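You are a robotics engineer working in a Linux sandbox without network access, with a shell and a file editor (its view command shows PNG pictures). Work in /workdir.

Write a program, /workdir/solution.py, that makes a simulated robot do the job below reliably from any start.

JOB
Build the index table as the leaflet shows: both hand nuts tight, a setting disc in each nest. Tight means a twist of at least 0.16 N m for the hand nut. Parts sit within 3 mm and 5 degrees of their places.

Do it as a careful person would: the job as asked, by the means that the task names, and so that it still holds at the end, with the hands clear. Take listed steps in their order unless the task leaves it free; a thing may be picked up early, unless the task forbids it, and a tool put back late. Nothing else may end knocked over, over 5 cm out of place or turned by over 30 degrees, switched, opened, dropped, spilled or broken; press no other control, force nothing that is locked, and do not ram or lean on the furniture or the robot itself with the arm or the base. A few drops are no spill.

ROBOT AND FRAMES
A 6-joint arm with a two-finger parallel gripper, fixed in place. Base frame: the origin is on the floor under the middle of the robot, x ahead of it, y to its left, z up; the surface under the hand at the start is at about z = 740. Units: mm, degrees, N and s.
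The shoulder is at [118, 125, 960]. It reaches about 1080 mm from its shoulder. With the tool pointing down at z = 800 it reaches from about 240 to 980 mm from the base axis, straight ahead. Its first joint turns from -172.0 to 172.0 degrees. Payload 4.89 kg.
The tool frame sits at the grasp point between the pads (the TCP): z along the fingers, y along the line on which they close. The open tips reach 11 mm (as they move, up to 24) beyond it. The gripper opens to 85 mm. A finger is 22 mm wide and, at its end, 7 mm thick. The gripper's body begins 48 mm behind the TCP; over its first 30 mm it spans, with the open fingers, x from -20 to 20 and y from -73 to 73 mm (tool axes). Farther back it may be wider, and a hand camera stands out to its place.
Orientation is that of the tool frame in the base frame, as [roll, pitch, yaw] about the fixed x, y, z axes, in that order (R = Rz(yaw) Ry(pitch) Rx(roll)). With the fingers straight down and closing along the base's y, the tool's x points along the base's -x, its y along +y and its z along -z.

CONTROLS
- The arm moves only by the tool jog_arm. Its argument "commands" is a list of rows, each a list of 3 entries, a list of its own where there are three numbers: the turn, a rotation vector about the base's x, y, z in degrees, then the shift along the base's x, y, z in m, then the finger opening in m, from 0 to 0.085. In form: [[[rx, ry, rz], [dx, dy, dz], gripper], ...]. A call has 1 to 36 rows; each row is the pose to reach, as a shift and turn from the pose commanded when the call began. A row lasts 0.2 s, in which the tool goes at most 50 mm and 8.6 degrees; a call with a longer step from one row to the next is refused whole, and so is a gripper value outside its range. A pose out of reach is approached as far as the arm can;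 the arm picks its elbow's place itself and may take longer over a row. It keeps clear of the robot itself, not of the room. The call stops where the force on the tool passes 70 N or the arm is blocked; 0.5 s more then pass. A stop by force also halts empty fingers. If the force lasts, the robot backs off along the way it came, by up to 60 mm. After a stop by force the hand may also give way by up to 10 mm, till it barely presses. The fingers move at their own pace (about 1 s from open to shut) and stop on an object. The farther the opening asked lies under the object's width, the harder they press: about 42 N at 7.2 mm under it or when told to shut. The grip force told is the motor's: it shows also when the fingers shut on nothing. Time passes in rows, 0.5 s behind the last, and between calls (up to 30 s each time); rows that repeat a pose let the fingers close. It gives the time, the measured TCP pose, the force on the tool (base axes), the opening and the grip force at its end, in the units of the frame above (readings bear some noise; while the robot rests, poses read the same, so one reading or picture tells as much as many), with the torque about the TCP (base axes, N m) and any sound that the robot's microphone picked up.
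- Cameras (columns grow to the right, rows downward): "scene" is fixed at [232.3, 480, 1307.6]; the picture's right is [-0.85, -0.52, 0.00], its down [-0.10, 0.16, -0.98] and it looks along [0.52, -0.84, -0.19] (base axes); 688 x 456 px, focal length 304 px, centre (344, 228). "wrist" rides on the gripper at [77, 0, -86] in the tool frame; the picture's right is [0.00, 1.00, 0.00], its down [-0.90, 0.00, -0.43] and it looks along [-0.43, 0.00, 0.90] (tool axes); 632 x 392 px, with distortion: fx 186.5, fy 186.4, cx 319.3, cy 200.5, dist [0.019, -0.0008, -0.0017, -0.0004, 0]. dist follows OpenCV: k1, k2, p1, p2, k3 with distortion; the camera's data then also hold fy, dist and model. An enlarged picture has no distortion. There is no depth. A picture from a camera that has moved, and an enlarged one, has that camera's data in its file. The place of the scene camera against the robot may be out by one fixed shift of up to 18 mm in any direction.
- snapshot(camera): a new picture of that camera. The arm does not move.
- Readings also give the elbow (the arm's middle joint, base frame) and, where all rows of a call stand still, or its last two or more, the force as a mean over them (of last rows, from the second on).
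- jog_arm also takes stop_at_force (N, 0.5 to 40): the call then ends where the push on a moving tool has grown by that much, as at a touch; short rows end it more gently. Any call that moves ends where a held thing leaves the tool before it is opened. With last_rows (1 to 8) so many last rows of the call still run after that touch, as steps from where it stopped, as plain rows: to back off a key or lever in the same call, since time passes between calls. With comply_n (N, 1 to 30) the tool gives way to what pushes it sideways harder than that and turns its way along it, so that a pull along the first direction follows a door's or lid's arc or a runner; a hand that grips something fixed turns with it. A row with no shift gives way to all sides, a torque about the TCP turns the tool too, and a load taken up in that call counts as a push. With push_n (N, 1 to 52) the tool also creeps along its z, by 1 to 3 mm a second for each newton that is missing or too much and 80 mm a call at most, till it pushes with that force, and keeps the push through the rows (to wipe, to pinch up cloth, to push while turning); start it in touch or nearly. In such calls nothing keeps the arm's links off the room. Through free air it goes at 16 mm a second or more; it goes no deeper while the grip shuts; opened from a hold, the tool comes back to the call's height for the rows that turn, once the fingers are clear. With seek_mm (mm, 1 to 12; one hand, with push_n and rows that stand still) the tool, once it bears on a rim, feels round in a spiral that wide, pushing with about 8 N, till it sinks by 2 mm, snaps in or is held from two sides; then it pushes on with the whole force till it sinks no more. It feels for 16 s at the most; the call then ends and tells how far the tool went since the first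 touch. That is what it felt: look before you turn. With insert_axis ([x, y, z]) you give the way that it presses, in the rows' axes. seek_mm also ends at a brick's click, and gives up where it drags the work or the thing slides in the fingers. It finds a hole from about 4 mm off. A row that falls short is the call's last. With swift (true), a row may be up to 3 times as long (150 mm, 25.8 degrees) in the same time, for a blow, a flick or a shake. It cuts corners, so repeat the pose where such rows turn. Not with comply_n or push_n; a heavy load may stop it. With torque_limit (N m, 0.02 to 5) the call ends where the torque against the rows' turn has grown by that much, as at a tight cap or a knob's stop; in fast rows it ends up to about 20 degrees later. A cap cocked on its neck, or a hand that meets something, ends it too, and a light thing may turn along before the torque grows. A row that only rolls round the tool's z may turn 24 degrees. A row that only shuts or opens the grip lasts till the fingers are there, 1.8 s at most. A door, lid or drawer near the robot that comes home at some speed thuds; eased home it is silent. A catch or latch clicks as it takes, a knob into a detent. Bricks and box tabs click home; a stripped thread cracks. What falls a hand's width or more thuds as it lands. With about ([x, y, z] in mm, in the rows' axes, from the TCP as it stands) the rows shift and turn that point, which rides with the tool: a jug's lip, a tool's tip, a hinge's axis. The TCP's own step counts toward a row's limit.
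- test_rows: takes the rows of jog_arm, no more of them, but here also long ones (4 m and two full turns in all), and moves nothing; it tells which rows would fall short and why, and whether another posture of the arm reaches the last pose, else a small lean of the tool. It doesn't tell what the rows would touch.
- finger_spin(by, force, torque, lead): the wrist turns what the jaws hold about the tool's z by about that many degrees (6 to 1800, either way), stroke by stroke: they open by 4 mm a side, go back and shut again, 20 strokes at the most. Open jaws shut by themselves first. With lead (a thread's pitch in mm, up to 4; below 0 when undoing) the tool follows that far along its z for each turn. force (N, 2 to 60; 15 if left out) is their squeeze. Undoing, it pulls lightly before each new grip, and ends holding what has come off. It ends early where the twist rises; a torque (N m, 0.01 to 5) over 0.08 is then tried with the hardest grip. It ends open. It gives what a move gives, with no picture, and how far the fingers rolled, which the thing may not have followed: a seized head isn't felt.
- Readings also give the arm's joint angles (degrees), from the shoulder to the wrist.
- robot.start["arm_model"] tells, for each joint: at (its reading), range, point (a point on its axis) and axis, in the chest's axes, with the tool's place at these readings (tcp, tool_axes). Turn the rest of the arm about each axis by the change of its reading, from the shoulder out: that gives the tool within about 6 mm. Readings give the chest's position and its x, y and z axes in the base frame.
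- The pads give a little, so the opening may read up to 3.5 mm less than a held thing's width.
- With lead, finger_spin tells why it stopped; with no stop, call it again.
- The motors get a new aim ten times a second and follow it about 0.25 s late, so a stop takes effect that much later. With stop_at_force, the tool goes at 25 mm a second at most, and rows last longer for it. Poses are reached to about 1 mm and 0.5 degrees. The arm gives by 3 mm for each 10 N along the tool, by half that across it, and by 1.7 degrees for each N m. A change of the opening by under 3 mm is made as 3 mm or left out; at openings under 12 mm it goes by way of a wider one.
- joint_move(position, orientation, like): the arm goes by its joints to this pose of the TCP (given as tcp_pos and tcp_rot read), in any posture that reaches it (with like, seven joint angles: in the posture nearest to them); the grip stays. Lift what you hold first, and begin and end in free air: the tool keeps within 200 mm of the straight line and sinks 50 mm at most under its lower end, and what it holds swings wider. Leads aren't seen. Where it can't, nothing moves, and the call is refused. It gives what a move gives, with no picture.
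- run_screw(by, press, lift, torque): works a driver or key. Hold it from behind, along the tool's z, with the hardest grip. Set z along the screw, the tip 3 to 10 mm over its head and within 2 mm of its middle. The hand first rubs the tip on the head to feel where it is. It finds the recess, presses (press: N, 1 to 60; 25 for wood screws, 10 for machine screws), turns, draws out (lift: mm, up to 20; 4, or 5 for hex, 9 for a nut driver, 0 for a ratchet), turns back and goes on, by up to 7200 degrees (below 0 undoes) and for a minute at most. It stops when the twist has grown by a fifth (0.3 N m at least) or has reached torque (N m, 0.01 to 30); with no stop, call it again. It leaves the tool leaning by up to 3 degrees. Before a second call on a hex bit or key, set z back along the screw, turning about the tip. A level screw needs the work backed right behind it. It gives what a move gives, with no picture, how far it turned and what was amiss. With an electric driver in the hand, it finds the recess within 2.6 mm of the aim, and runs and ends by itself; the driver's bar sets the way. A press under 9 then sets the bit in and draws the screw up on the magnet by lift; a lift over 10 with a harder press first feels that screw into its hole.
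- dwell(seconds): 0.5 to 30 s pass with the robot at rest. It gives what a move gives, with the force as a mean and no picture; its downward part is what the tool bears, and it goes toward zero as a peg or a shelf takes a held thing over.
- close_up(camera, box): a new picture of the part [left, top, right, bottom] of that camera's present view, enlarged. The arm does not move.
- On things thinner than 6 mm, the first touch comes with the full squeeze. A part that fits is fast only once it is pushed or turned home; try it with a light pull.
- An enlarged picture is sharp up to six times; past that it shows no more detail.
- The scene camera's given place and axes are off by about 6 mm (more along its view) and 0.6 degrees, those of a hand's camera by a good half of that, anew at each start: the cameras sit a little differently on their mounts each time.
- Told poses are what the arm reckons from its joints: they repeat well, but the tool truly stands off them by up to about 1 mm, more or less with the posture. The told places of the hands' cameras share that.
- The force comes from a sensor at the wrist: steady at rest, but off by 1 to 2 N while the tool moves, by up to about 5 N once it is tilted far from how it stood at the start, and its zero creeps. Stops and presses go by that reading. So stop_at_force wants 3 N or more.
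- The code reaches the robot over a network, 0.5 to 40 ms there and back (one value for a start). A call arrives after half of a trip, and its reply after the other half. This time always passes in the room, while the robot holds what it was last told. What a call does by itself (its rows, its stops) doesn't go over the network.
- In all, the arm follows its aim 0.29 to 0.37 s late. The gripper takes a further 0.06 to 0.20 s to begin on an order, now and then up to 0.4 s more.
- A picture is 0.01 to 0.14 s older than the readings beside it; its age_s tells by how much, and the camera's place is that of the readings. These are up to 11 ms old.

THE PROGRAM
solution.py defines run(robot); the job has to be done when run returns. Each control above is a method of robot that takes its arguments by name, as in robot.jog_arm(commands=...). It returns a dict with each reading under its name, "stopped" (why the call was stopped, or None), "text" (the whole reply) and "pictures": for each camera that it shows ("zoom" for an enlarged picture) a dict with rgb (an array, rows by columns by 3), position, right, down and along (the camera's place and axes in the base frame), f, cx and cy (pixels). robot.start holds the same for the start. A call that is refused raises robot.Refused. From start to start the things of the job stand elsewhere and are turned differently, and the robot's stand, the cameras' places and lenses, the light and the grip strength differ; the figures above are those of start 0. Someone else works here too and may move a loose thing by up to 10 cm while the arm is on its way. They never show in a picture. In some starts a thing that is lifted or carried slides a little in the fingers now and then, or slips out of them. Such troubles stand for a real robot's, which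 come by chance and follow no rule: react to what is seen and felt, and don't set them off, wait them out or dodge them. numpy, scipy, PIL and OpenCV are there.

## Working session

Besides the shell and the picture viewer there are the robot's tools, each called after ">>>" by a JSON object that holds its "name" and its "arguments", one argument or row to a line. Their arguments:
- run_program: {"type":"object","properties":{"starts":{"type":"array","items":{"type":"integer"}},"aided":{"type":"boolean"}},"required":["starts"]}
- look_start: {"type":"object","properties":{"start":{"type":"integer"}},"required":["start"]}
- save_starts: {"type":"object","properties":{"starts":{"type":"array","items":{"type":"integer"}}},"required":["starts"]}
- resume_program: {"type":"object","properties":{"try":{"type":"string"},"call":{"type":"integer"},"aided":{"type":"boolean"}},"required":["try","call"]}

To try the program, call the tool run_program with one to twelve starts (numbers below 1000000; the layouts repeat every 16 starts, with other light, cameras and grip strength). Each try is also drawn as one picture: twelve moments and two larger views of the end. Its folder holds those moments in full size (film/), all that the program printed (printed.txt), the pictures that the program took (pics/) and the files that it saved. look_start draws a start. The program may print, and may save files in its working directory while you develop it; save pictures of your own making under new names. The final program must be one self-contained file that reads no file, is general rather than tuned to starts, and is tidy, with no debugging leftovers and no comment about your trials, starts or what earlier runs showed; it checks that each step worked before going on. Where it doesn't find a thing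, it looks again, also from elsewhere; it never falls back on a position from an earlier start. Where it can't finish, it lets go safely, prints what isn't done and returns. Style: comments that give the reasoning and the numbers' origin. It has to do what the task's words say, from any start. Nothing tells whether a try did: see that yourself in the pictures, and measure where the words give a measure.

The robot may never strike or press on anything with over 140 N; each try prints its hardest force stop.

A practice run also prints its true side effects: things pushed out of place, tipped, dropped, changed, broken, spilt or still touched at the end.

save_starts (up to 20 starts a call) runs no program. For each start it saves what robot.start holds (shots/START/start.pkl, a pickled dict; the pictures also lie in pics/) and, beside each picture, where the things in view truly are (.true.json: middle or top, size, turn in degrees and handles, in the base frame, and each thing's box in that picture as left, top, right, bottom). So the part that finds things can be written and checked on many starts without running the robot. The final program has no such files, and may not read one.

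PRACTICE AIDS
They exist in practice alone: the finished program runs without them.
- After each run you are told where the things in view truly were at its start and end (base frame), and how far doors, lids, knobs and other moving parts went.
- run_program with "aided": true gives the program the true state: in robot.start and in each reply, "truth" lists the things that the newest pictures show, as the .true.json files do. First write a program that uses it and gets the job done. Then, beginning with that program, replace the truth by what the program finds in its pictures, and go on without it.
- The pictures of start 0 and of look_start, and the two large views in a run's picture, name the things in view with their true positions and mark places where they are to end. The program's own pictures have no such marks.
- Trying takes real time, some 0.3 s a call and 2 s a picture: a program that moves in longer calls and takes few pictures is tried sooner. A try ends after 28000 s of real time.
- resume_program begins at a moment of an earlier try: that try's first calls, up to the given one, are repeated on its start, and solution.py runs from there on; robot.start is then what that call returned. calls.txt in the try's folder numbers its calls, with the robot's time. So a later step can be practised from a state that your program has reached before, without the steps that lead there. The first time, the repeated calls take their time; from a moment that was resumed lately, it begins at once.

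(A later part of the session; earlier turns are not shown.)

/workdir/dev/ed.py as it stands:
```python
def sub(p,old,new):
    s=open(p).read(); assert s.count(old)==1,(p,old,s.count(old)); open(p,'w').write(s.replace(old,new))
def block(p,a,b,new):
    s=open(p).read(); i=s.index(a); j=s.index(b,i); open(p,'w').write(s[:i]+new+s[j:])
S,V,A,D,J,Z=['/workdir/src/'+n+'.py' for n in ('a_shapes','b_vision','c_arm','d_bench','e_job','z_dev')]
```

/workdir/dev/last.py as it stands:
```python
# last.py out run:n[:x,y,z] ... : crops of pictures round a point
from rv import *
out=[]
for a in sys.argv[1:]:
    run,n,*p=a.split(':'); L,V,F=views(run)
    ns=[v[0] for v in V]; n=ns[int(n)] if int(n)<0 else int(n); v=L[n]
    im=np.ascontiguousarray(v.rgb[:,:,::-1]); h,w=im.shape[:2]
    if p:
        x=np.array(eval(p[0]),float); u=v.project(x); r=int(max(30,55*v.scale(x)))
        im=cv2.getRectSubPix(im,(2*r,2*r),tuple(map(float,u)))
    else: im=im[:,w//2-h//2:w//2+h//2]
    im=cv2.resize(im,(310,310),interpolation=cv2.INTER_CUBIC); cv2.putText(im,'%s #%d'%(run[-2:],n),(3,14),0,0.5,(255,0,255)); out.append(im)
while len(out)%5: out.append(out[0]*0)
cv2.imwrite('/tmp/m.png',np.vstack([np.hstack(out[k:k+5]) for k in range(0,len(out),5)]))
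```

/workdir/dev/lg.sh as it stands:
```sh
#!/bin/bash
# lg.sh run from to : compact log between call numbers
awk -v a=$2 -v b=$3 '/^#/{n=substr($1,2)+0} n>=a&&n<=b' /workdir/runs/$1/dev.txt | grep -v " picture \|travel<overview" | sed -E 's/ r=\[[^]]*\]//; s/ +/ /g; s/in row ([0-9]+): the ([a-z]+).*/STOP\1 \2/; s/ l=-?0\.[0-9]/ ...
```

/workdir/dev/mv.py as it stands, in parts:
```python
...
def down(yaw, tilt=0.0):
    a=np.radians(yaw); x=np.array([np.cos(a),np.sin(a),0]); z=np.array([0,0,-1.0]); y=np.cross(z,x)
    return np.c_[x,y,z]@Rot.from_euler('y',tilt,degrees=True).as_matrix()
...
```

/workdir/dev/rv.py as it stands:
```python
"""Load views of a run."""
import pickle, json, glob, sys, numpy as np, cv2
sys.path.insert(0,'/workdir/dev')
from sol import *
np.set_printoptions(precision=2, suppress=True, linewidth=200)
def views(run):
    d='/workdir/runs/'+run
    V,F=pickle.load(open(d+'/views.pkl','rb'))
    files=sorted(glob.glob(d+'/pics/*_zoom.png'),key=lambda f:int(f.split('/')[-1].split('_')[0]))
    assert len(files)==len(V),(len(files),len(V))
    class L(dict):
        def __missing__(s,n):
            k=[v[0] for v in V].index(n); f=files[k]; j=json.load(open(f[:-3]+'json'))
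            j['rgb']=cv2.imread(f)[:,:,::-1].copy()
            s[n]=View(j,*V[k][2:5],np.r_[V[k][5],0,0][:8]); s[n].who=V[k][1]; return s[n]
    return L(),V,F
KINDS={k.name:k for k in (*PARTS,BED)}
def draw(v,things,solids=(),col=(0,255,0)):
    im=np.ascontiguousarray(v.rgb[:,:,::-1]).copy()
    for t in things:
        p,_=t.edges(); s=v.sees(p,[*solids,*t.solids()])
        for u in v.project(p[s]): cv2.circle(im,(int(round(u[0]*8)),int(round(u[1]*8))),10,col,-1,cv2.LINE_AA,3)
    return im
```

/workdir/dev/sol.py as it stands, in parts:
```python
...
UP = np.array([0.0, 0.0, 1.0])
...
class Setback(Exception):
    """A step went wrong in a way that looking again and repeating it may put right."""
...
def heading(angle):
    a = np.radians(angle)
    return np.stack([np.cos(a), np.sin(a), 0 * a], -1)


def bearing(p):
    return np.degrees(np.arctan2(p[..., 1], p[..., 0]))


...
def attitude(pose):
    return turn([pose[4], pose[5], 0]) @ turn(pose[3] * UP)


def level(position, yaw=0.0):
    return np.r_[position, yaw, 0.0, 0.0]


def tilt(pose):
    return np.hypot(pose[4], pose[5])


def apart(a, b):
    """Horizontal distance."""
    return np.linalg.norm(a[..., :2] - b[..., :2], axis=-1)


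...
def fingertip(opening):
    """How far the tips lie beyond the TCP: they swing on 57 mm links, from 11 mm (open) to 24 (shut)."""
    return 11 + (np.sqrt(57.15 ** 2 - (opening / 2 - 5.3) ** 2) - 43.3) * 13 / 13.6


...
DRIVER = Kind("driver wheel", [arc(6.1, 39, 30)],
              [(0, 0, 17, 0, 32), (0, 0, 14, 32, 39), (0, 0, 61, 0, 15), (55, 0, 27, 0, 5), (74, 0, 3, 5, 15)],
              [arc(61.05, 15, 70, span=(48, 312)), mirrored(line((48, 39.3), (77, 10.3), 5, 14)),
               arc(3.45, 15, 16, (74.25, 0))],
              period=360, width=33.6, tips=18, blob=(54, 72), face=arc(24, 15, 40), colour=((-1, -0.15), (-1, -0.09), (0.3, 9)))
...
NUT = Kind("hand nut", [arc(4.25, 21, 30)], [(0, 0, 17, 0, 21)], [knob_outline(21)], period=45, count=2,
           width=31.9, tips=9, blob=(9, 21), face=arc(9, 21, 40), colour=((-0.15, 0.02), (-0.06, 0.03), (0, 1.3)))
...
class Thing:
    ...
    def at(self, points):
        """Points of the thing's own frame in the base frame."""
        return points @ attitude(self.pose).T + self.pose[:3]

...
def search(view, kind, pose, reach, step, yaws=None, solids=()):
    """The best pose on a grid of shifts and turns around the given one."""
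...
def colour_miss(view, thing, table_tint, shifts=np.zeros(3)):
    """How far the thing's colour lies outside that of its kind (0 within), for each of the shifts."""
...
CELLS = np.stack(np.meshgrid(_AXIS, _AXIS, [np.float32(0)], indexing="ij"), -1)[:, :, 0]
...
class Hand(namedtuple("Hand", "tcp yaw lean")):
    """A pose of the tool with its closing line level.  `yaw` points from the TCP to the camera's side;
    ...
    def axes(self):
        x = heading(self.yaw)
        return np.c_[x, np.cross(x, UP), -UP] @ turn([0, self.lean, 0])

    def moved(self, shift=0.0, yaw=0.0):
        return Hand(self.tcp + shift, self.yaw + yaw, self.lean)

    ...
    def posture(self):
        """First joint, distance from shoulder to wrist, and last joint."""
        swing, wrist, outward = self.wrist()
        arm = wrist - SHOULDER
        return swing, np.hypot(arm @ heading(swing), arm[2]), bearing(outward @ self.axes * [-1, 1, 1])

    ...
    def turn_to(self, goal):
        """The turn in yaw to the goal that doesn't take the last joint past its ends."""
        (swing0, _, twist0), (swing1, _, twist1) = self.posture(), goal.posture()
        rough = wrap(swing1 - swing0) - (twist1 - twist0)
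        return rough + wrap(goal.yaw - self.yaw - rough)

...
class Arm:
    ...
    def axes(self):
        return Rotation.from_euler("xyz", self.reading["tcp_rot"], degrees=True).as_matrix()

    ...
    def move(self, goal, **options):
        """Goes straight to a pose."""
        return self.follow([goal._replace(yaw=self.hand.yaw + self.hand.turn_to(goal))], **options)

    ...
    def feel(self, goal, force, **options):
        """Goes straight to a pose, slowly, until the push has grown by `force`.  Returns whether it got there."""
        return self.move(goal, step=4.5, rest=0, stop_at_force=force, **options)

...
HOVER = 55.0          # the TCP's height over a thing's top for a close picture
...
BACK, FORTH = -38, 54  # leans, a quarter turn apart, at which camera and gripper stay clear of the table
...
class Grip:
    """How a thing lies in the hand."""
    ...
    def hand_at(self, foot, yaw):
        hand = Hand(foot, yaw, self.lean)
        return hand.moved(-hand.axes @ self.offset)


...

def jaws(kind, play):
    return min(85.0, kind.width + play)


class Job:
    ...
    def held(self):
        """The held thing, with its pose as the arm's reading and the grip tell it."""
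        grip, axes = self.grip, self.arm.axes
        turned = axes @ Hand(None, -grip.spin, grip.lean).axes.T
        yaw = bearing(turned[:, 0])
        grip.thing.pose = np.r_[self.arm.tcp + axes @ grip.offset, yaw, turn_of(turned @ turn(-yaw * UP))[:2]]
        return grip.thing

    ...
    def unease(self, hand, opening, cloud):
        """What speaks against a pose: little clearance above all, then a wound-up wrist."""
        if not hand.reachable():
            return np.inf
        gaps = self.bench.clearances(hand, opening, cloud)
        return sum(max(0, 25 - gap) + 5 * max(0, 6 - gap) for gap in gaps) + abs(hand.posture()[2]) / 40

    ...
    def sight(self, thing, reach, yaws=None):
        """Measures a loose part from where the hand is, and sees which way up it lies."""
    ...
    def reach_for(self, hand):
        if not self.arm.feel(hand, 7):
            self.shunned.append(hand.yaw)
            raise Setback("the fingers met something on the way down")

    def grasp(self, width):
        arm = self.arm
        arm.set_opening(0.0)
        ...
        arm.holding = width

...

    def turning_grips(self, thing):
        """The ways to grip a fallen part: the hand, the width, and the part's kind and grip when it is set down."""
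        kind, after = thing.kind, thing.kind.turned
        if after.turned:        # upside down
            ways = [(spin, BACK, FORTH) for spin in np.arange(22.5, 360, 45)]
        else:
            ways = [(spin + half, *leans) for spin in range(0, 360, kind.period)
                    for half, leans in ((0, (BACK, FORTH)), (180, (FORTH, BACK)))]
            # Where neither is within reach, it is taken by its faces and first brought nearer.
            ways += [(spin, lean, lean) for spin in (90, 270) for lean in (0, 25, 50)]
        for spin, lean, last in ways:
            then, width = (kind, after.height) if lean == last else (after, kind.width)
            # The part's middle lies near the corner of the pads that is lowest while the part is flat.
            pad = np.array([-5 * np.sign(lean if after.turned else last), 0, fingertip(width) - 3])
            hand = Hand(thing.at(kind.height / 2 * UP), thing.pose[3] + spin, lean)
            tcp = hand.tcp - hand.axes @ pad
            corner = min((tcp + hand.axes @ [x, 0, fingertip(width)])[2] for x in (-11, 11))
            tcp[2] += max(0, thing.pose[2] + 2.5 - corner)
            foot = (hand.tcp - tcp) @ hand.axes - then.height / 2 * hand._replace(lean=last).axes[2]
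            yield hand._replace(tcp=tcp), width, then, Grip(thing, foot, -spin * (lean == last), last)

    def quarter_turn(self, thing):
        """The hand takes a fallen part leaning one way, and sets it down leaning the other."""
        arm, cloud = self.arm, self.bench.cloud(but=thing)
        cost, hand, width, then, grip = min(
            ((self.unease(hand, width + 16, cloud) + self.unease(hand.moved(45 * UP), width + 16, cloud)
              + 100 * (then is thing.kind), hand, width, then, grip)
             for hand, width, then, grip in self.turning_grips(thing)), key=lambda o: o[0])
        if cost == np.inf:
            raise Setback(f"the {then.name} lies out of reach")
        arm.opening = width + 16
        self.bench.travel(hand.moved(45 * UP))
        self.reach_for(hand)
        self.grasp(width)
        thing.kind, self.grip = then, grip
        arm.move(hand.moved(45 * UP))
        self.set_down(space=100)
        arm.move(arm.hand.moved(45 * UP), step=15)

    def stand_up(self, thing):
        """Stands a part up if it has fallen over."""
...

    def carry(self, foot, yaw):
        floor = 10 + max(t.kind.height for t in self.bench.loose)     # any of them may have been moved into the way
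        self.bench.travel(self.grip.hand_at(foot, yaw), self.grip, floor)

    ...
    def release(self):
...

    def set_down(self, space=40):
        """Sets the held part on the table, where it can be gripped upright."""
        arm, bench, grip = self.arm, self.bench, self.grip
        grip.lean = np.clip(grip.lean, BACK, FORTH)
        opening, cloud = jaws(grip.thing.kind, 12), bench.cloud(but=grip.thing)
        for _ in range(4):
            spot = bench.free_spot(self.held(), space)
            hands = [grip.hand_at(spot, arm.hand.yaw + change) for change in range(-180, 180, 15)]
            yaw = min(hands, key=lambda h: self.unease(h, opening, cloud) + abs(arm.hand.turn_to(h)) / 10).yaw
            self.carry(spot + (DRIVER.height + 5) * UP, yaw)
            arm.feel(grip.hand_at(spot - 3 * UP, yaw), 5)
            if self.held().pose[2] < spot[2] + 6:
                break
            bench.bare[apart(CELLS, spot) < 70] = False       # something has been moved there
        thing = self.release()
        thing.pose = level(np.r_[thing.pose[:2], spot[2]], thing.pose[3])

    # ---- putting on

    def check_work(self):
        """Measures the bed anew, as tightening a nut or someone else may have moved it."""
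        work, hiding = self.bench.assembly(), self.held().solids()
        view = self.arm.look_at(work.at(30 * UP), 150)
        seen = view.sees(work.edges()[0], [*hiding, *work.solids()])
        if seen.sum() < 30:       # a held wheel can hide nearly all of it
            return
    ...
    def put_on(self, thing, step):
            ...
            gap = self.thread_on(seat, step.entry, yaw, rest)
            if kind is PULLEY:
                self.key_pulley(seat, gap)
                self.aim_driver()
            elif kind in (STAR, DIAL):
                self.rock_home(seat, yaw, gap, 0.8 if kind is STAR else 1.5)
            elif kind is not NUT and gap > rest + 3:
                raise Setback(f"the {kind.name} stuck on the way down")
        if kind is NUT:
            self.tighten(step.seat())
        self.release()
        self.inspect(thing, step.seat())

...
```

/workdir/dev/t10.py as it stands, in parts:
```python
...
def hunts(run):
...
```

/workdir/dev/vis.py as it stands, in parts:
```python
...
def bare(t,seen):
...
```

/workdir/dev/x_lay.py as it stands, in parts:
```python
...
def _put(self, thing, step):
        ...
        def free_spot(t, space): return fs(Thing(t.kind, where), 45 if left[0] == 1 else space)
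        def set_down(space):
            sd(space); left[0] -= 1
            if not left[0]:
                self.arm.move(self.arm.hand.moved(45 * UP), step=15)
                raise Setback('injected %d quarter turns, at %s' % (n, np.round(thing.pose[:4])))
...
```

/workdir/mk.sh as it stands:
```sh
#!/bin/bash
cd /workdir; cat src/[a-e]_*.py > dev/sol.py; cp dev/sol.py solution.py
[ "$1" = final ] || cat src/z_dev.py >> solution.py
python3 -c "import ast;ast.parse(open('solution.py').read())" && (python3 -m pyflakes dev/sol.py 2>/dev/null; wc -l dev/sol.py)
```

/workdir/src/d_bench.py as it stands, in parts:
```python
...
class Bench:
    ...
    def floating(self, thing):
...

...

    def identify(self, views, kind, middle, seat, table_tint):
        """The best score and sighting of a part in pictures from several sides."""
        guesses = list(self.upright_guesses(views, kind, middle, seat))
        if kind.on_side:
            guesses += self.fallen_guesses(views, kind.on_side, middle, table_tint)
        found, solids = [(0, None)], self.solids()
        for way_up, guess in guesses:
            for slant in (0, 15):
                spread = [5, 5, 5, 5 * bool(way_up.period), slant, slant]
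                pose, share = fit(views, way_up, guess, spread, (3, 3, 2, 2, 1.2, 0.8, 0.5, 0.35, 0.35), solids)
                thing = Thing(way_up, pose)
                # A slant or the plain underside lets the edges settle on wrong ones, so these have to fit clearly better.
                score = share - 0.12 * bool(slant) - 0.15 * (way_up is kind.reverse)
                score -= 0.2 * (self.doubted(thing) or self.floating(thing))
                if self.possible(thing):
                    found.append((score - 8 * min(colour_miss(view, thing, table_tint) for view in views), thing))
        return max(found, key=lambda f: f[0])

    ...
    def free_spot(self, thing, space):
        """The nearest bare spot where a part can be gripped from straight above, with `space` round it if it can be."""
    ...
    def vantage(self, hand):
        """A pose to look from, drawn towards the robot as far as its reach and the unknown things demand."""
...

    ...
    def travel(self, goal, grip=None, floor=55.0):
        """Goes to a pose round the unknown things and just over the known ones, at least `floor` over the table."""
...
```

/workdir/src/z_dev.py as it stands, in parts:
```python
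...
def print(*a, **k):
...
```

```bash
cd /workdir && dev/lg.sh 031_start32 287 327 125 | grep -v "stock\|let_go\|hunt\|release\|quarter_turn<stand_up"| sed -E 's/ T=\[[^]]*\]//' ; dev/lg.sh 031_start32 348 384 170 | grep  "locate\|grasp"| sed -E 's/ T=\[[^]]*\]//'; cd dev; P=$(awk '/picture sight/{n=substr($1,2)+0; if(n>286&&n<385) printf "031_start32:%d ", n}' ../runs/031_start32/dev.txt); echo $P; python3 last.py $P 031_start38:260:857,-179,753 031_start38:262:857,-179,753
```

```text
#287 travel<stand_up n=11 p=[ 830.7 -328.5 816.2] y=-0.4 e=[-0.2 -0.1 -0.1] F=[0.5, 0.1, -1.1] w=85.0 
 locate sight hand nut q=0.78 x [ 830.88 -328.55 740.26 -0.31 0. 0. ] d [ 0.03 -0.13 0. 0.04]
 locate sight hand nut q=0.27 x [ 831.14 -328.56 740.26 -3.62 0. 0. ] d [ 0.29 -0.14 0. -3.27]
#289 travel<quarter_turn n=21 p=[ 823.5 -325.4 815.2] y=142.9 l=-34.5 e=[-0.2 0.1 0.4] F=[0.8, -0.4, 0.0] 
#290 travel<quarter_turn n=5 p=[ 823. -325.3 814.9] y=157.2 l=-38.0 e=[-0. -0.1 0.1] F=[0.5, -0.3, 1.3] 
#291 reach_for<quarter_turn n=11 p=[ 823.3 -325.6 769.7] y=157.2 l=-38.0 e=[ 0.3 -0.4 -0.1] F=[-0.2, -0.3, 1.6] T=[0.1, 0.1, 
#292 set_opening<grasp n=1 p=[ 823.3 -325.6 769.8] y=157.3 l=-38.0 e=[ 0.2 -0.2 0. ] F=[-0.1, 0.0, 1.7] 
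#294 travel<carry n=20 p=[ 789.4 -306.8 808.5] y=-127.7 l=54.0 e=[0.1 0.4 0.6] F=[5.7, -1.6, -2.2] w=3
#295 set_down<quarter_turn n=11 p=[ 789.4 -307.4 764.8] y=-127.7 l=54.0 e=[ 0.1 -0.2 3.9] F=[6.0, -1.2, -1.0] T=[-0.09, 0.56,
#298 travel<stand_up n=12 p=[ 777.5 -322.6 827.4] y=-127.8 e=[-0. 0.2 0.5] F=[0.1, 0.2, -1.6] w=85.0 
 locate sight hand nut q=0.75 x [ 772. -318.71 740.26 -129.3 0. 0. ] d [-5.55 4.14 0. -1.53]
#300 travel<quarter_turn n=17 p=[ 775.5 -321.4 822.1] y=140.7 l=25.0 e=[ 0.1 0.1 -0.1] F=[1.4, 1.1, -2.4] T=[-0.06, 0.27, 0.1
#301 reach_for<quarter_turn n=10 p=[ 775.3 -321.1 777.1] y=140.7 l=25.0 e=[-0.1 0.4 -0.1] F=[2.4, 0.3, -1.9] T=[0.03, 0.37, 0
#302 set_opening<grasp n=1 p=[ 775.2 -321.2 777.1] y=140.7 l=25.0 e=[-0.1 0.1 -0.1] F=[1.1, 0.0, -1.9] w
#304 travel<carry n=5 p=[ 776.1 -320.8 820.8] y=140.7 l=25.0 e=[ 0.2 -0.5 -0.4] F=[1.5, 0.6, -2.3] w=21.1
#305 set_down<quarter_turn n=11 p=[ 775.5 -320.4 777.1] y=140.7 l=25.0 e=[-0.4 -0.1 2.9] F=[2.1, 0.1, -1.3] T=[0.06, 0.33, 0.
#308 travel<stand_up n=17 p=[ 772.9 -317.3 826.7] y=-129.4 e=[ 0.8 0.5 -0.2] F=[1.1, 0.2, -1.1] w=85.0
 locate sight hand nut q=0.74 x [ 772.15 -317.86 740.26 -130.63 0. 0. ] d [ 0.03 -0.09 0. -1.21]
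#310 travel<quarter_turn n=17 p=[ 775.1 -320.6 822.2] y=139.4 l=25.0 e=[-0.3 0.1 -0. ] F=[0.8, 0.9, -1.7] T=[-0.04, 0.15, 0.0
#311 reach_for<quarter_turn n=10 p=[ 775.1 -320.8 777.1] y=139.4 l=25.0 e=[-0.3 -0.1 -0.1] F=[1.3, 0.4, -1.5] T=[0.02, 0.21, 
#312 set_opening<grasp n=1 p=[ 775.1 -320.9 777.2] y=139.4 l=24.9 e=[-0.2 -0.2 0. ] F=[1.5, 0.1, -1.2] w
#314 travel<carry n=5 p=[ 775.7 -319.8 820.8] y=139.4 l=25.0 e=[-0.1 0.5 -0.4] F=[1.4, 0.3, -2.1] w=20.7
#315 set_down<quarter_turn n=11 p=[ 776.4 -320.1 777.3] y=139.4 l=25.0 e=[0.6 0.2 3.1] F=[1.7, 0.8, -1.0] T=[-0.06, 0.23, 0.1
#318 travel<stand_up n=17 p=[ 773.2 -317.6 826.7] y=-130.4 e=[ 0.1 -0.4 -0.2] F=[0.7, -0.4, -0.9] w=85.0 
 locate sight hand nut q=0.74 x [ 773.03 -317.95 740.26 -130.81 0. 0. ] d [-0.05 -0.76 0. -0.37]
#320 travel<quarter_turn n=17 p=[ 776.1 -321.2 822.1] y=139.2 l=25.0 e=[-0.2 -0.4 -0.1] F=[1.4, 1.0, -1.9] T=[-0.05, 0.24, 0.
#321 reach_for<quarter_turn n=10 p=[ 776.5 -320.9 777. ] y=139.2 l=25.0 e=[ 0.2 -0.1 -0.2] F=[0.8, -0.1, -1.9] T=[0.08, 0.17,
#322 set_opening<grasp n=1 p=[ 776.4 -321. 776.9] y=139.2 l=25.1 e=[ 0. -0.2 -0.2] F=[1.0, 0.4, -1.9] w=
#324 travel<carry n=5 p=[ 775.8 -320.5 821.4] y=139.2 l=25.0 e=[ 0. -0.2 0.2] F=[1.4, 0.2, -1.8] w=20.7 
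#325 set_down<quarter_turn n=11 p=[ 775.5 -320.5 776.7] y=139.2 l=25.0 e=[-0.3 -0.2 2.5] F=[2.0, 0.2, -1.6] T=[0.05, 0.3, 0.0
>>> hand nut on the star post: the hand nut couldn't be stood up
 locate sight hand nut q=0.74 x [ 771.43 -317.04 740.26 230.25 0. 0. ] d [ 0.38 -0.91 0. 1.19]
#353 set_opening<grasp n=1 p=[ 774.4 -319.9 777.6] y=140.2 l=25.0 e=[-0.2 -0.1 0.3] F=[1.3, -0.1, -1.5] w=21.1 
 locate sight hand nut q=0.75 x [ 772.72 -317.4 740.26 -132.14 0. 0. ] d [-0.09 0.24 0. -2.34]
#363 set_opening<grasp n=1 p=[ 775.8 -320.2 777.3] y=137.8 l=25.0 e=[-0.1 0. 0. ] F=[1.0, -0.1, -1.4] w=20.7 
 locate sight hand nut q=0.76 x [ 773.43 -318.41 740.26 -130.56 0. 0. ] d [ 0.7 -0.91 0. 1.22]
#373 set_opening<grasp n=1 p=[ 776.7 -321.6 777.2] y=139.5 l=25.1 e=[-0. -0.2 0. ] F=[1.8, 0.0, -0.4] w=20.7 
 locate sight hand nut q=0.74 x [ 772.36 -317.27 740.26 -131.66 0. 0. ] d [-0.04 -0.22 0. -1.09]
#383 set_opening<grasp n=1 p=[ 775.1 -320.4 777.1] y=138.3 l=25.0 e=[-0.3 -0.2 -0. ] F=[0.7, 0.1, -0.9] w=20.7 
031_start32:288 031_start32:299 031_start32:309 031_start32:319 031_start32:350 031_start32:360 031_start32:370 031_start32:380
```

View /tmp/m.png

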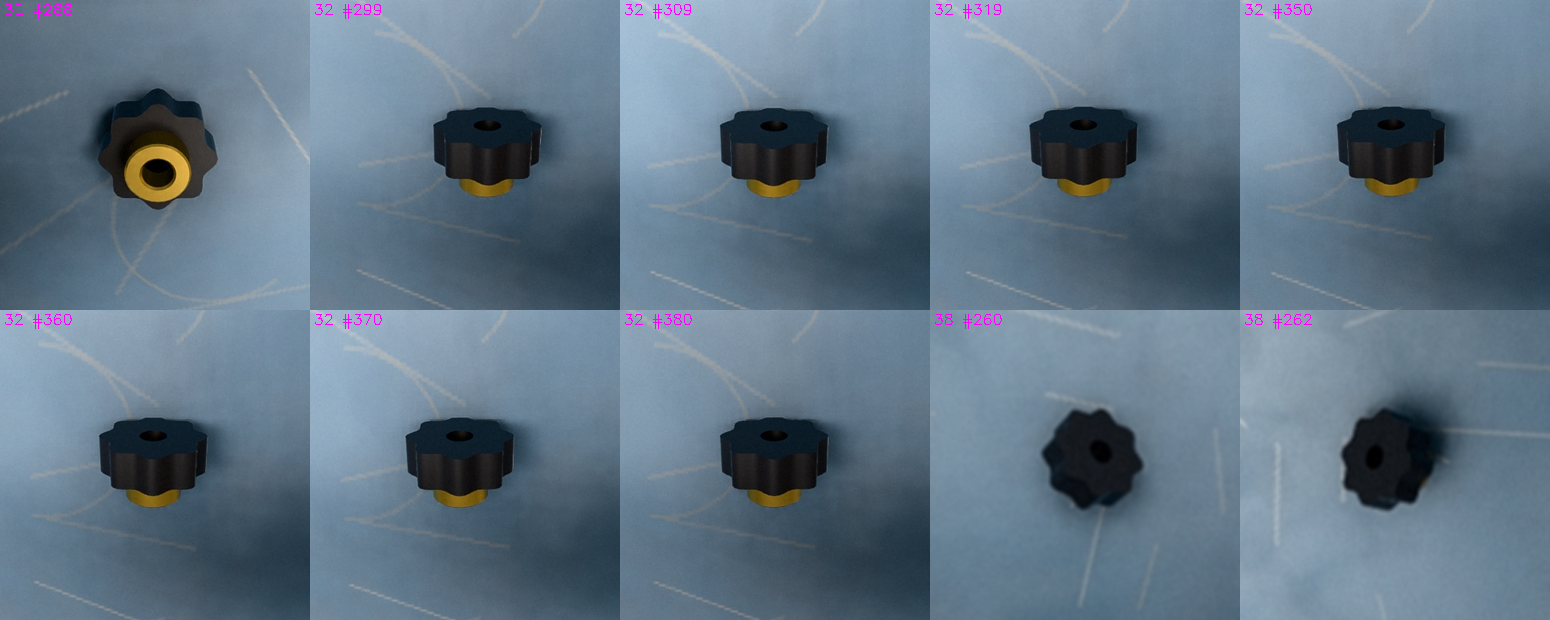

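```bash
cd /workdir && PYTHONPATH=dev python3 - <<'E'
from ed import *
block(J,"    def turning_grips(","    def carry(",'''    def turning_grips(self, thing):
        """The ways to grip a fallen part: the hand, the width, and the part's kind and grip when it is set down."""
        kind, after = thing.kind, thing.kind.turned or thing.kind
        if after is kind:       # leaning
            spin, half = bearing(attitude(thing.pose)[:, 2]) - thing.pose[3], tilt(thing.pose) / 2
            ways = [(spin, -half, half), (spin + 180, half, -half)]
        elif after.turned:      # upside down
            ways = [(spin, BACK, FORTH) for spin in np.arange(22.5, 360, 45)]
        else:
            ways = [(spin + half, *leans) for spin in range(0, 360, kind.period)
                    for half, leans in ((0, (BACK, FORTH)), (180, (FORTH, BACK)))]
            # Where neither is within reach, it is taken by its faces and first laid elsewhere.
            ways += [(spin, lean, lean) for spin in (90, 270) for lean in (0, 25, 50)]
        for spin, lean, last in ways:
            then, width = (kind, after.height) if lean == last else (after, kind.width)
            # The part's middle lies near the corner of the pads that is lowest while the part is flat.
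            pad = np.array([-5 * np.sign(lean if after.turned else last), 0, fingertip(width) - 3])
            hand = Hand(thing.at(kind.height / 2 * UP), thing.pose[3] + spin, lean)
            tcp = hand.tcp - hand.axes @ pad
            corner = min((tcp + hand.axes @ [x, 0, fingertip(width)])[2] for x in (-11, 11))
            tcp[2] += max(0, self.bench.table + 2.5 - corner)
            foot = (hand.tcp - tcp) @ hand.axes - then.height / 2 * hand._replace(lean=last).axes[2]
            yield hand._replace(tcp=tcp), width, then, Grip(thing, foot, -spin * (lean == last), last)

    def best_turn(self, thing, cloud):
        """What speaks against the best of the turning grips, and that grip."""
        return min(((self.unease(hand, width + 16, cloud) + self.unease(hand.moved(45 * UP), width + 16, cloud)
                     + 100 * (hand.lean == grip.lean), hand, width, then, grip)
                    for hand, width, then, grip in self.turning_grips(thing)), key=lambda o: o[0])

    def turn_over(self, thing):
        """The hand takes a fallen part leaning one way, and sets it down leaning the other."""
        arm = self.arm
        cost, hand, width, then, grip = self.best_turn(thing, self.bench.cloud(but=thing))
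        if cost == np.inf:
            raise Setback(f"the {then.name} lies out of reach")
        arm.opening = width + 16
        self.bench.travel(hand.moved(45 * UP))
        self.reach_for(hand)
        self.grasp(width)
        thing.kind, self.grip = then, grip
        arm.move(hand.moved(45 * UP))
        self.set_down(space=100)
        arm.move(arm.hand.moved(45 * UP), step=15)

    def stand_up(self, thing):
        """Stands a part up if it has fallen over, by a quarter turn at a time."""
        for _ in range(5):
            if fallen(thing):
                # Seen along its axis, a part on its side shows its place best.
                top = thing.pose[3] if thing.kind.turned else bearing(attitude(thing.pose)[:, 2])
                hand = Hand(thing.pose[:3] + (thing.kind.height + HOVER) * UP, top, 0.0)
                self.arm.opening = 85.0
                self.bench.travel(self.bench.vantage(hand.moved(yaw=180 * (abs(hand.posture()[2]) > 150))), floor=60)
                self.sight(thing, 20, np.arange(-24, 25, 3))
            if not fallen(thing):
                return
            self.turn_over(thing)
        raise Setback(f"the {thing.kind.name} couldn't be stood up")

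''')
sub(J,'''def jaws(kind, play):''','''def fallen(thing):
    return bool(thing.kind.turned) or tilt(thing.pose) > 30


def jaws(kind, play):''')
block(J,"    def set_down(","    # ---- putting on",'''    def set_down(self, space=40):
        """Sets the held part on the table, where it can be gripped again."""
        arm, bench, grip, kind = self.arm, self.bench, self.grip, self.grip.thing.kind
        grip.lean = np.clip(grip.lean, BACK, FORTH)
        cloud = bench.cloud(but=grip.thing)

        def cost(yaw):
            hand = grip.hand_at(spot, yaw)
            ahead = self.best_turn(Thing(kind, level(spot, yaw + grip.spin)), cloud)[0] if kind.turned else 0
            return self.unease(hand, jaws(kind, 12), cloud) + abs(arm.hand.turn_to(hand)) / 10 + min(ahead, 200)

        for _ in range(4):
            spot = bench.free_spot(self.held(), space)
            yaw = min(arm.hand.yaw + np.arange(-180, 180, 15), key=cost)
            self.carry(spot + (DRIVER.height + 5) * UP, yaw)
            arm.feel(grip.hand_at(spot - 3 * UP, yaw), 5)
            if self.held().pose[2] < spot[2] + 6:
                break
            bench.bare[apart(CELLS, spot) < 70] = False       # something has been moved there
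        thing = self.release()
        thing.pose = level(np.r_[thing.pose[:2], spot[2]], thing.pose[3])

''')
sub(D,'''    def identify(self''','''    def leaning_guesses(self, views, middle):
        """A nut can also come to rest on the rims of its boss and its knob, tilted by 49 degrees."""
        for stray in self.strays:
            if apart(stray, middle) < 100:
                for way in heading(np.arange(0, 360, 20)):
                    pose = np.r_[stray[:2], self.table + 7, 0, 49 * way[:2]]
                    yield NUT, search(max(views, key=lambda v: (v.eye - middle) @ np.cross(way, UP)), NUT, pose, 20, 1.2)

    def identify(self''')
sub(D,'''        found, solids = [(0, None)], self.solids()
''','''        if kind is NUT:
            guesses += self.leaning_guesses(views, middle)
        found, solids = [(0, None)], self.solids()
''')
E
./mk.sh; cd dev; cat > t12.py <<'E'
from t10 import *
import time,re,sol
f0=sol.fit; HH=[]
def fit2(views,kind,*a):
    x,q=f0(views,kind,*a); HH.append((q,kind,x)); return x,q
sol.fit=fit2
run='031_start38'
for ns,b,L,kind,mid,seat,tt in [h for h in hunts(run) if h[0][0] in (236,260,292)]:
    vs=[L[n] for n in ns]; b.strays=[mid]; HH.clear()
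    t0=time.time(); s,t=b.identify(vs,kind,mid,seat,tt); print(ns,round(s,2),way(t.kind),t.pose,tilt(t.pose),'%.0fs'%(time.time()-t0),t.at(10.5*UP),b.floating(t))
    for q,k,x in sorted(HH,key=lambda h:-h[0])[:4]: print('    %.2f'%q,way(k),x,'%.0f'%tilt(x),[round(float(colour_miss(v,Thing(k,x),tt)),3) for v in vs])
E
python3 t12.py
```

```text
1611 dev/sol.py
[236, 238, 240] 0.48 up [ 860.67 -166.93  749.41   24.32   46.04  -16.76] 49.0 13s [ 857.96 -174.38  756.3 ] False
    0.49 up [ 852.53 -165.69  747.96   24.78   47.56    2.93] 48 [0.0, 0.0, 0.074]
    0.48 up [ 860.67 -166.93  749.41   24.32   46.04  -16.76] 49 [0.0, 0.012, 0.025]
    0.47 side [ 849.58 -184.11  739.68   38.13    0.      0.  ] 0 [0.201, 0.176, 0.108]
    0.46 side [ 850.64 -183.28  740.04   38.89    2.07   -3.3 ] 4 [0.18, 0.18, 0.112]
[260, 262, 264] 0.72 up [ 859.31 -170.42  745.92   14.29   37.54  -31.5 ] 49.0 14s [ 854.22 -176.49  752.81] False
    0.76 up [ 861.48 -171.29  746.2    15.26   36.08  -35.98] 51 [1.0, 1.0, 1.0]
    0.72 up [ 859.31 -170.42  745.92   14.29   37.54  -31.5 ] 49 [0.0, 0.0, 0.058]
    0.47 side [ 849.58 -184.26  739.52   40.62    0.      0.  ] 0 [0.188, 0.183, 0.111]
    0.45 up [ 852.71 -165.11  749.51   24.11   48.97    2.23] 49 [0.0, 0.0, 0.068]
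[292, 294, 296] 0.65 up [ 859.47 -170.39  745.82   15.53   37.54  -31.5 ] 49.0 15s [ 854.37 -176.46  752.71] False
    0.73 up [ 860.79 -171.68  746.36   16.07   34.8   -34.59] 49 [0.0, 0.0, 0.062]
    0.65 up [ 859.47 -170.39  745.82   15.53   37.54  -31.5 ] 49 [0.0, 0.0, 0.068]
    0.46 side [ 818.62 -307.74  747.42   87.9     9.09   -0.  ] 9 [1.0, 0.015, 0.03]
    0.45 side [ 850.18 -184.11  740.56   41.02    0.      0.  ] 0 [0.191, 0.194, 0.109]
```

```bash
cd /workdir && ls && ls runs | tail -20 && wc -l src/*.py && cat mk.sh && cat dev/x_drop.py
```

```text
dev
mk.sh
pics
runs
shots
solution.py
src
start0
025_start32
026_start32
027_start32
027_start34
027_start35
027_start36
028_start33
028_start37
028_start38
028_start39
029_start33
029_start37
029_start38
029_start39
030_start32
030_start37
030_start38
031_start32
031_start37
031_start38
  234 src/a_shapes.py
  276 src/b_vision.py
  169 src/c_arm.py
  357 src/d_bench.py
  575 src/e_job.py
   66 src/z_dev.py
 1677 total
#!/bin/bash
cd /workdir; cat src/[a-e]_*.py > dev/sol.py; cp dev/sol.py solution.py
[ "$1" = final ] || cat src/z_dev.py >> solution.py
python3 -c "import ast;ast.parse(open('solution.py').read())" && (python3 -m pyflakes dev/sol.py 2>/dev/null; wc -l dev/sol.py)

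# ---- fault injection: lets a part go on its way to its seat
_RNG = [None]; _DROP = [None]; _DONE = set()
_p0 = Job.put_on
def _put(self, thing, step):
    if _RNG[0] is None: _RNG[0] = np.random.default_rng(int(self.arm.wide.rgb.sum()))
    _DROP[0] = None
    if step.name not in _DONE and _RNG[0].random() < _P.get(step.kind.name, 0.3): _DROP[0] = (step.seat(), _RNG[0].uniform(0, 120))
    _DONE.add(step.name)
    try: _p0(self, thing, step)
    finally: _DROP[0] = None
Job.put_on = _put
_s1 = Arm.send
def _send(self, hands, **o):
    if _DROP[0] and self.holding and _who() == 'travel<carry' and apart(hands[-1].tcp, _DROP[0][0]) < 8:
        seat, d = _DROP[0]; _DROP[0] = None
        k = next((k for k, h in enumerate(hands) if apart(h.tcp, seat) < d + 40), len(hands) - 1)
        hands = (hands + hands[-1:] * 3)[:min(36, k + 4)]
        real = self.robot.jog_arm; w = min(85, self.holding + 14) / 1000; self.holding = None
        class R:
            Refused = self.robot.Refused
            def jog_arm(s, commands, **o): return real(commands=[[a, b, w if i >= k else c] for i, (a, b, c) in enumerate(commands)], **o)
        robot, self.robot = self.robot, R()
        try: _s1(self, hands, **o)
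        finally: self.robot = robot
        raise Setback('injected drop at %d mm' % d)
    return _s1(self, hands, **o)
Arm.send = _send
_P = {'tall bush': .35, 'short bush': .35, 'driver wheel': .2, 'star wheel': .2, 'toothed pulley': .35, 'hand nut': .3, 'dial plate': .2, 'disc nest': .2, 'setting disc': .2}
```

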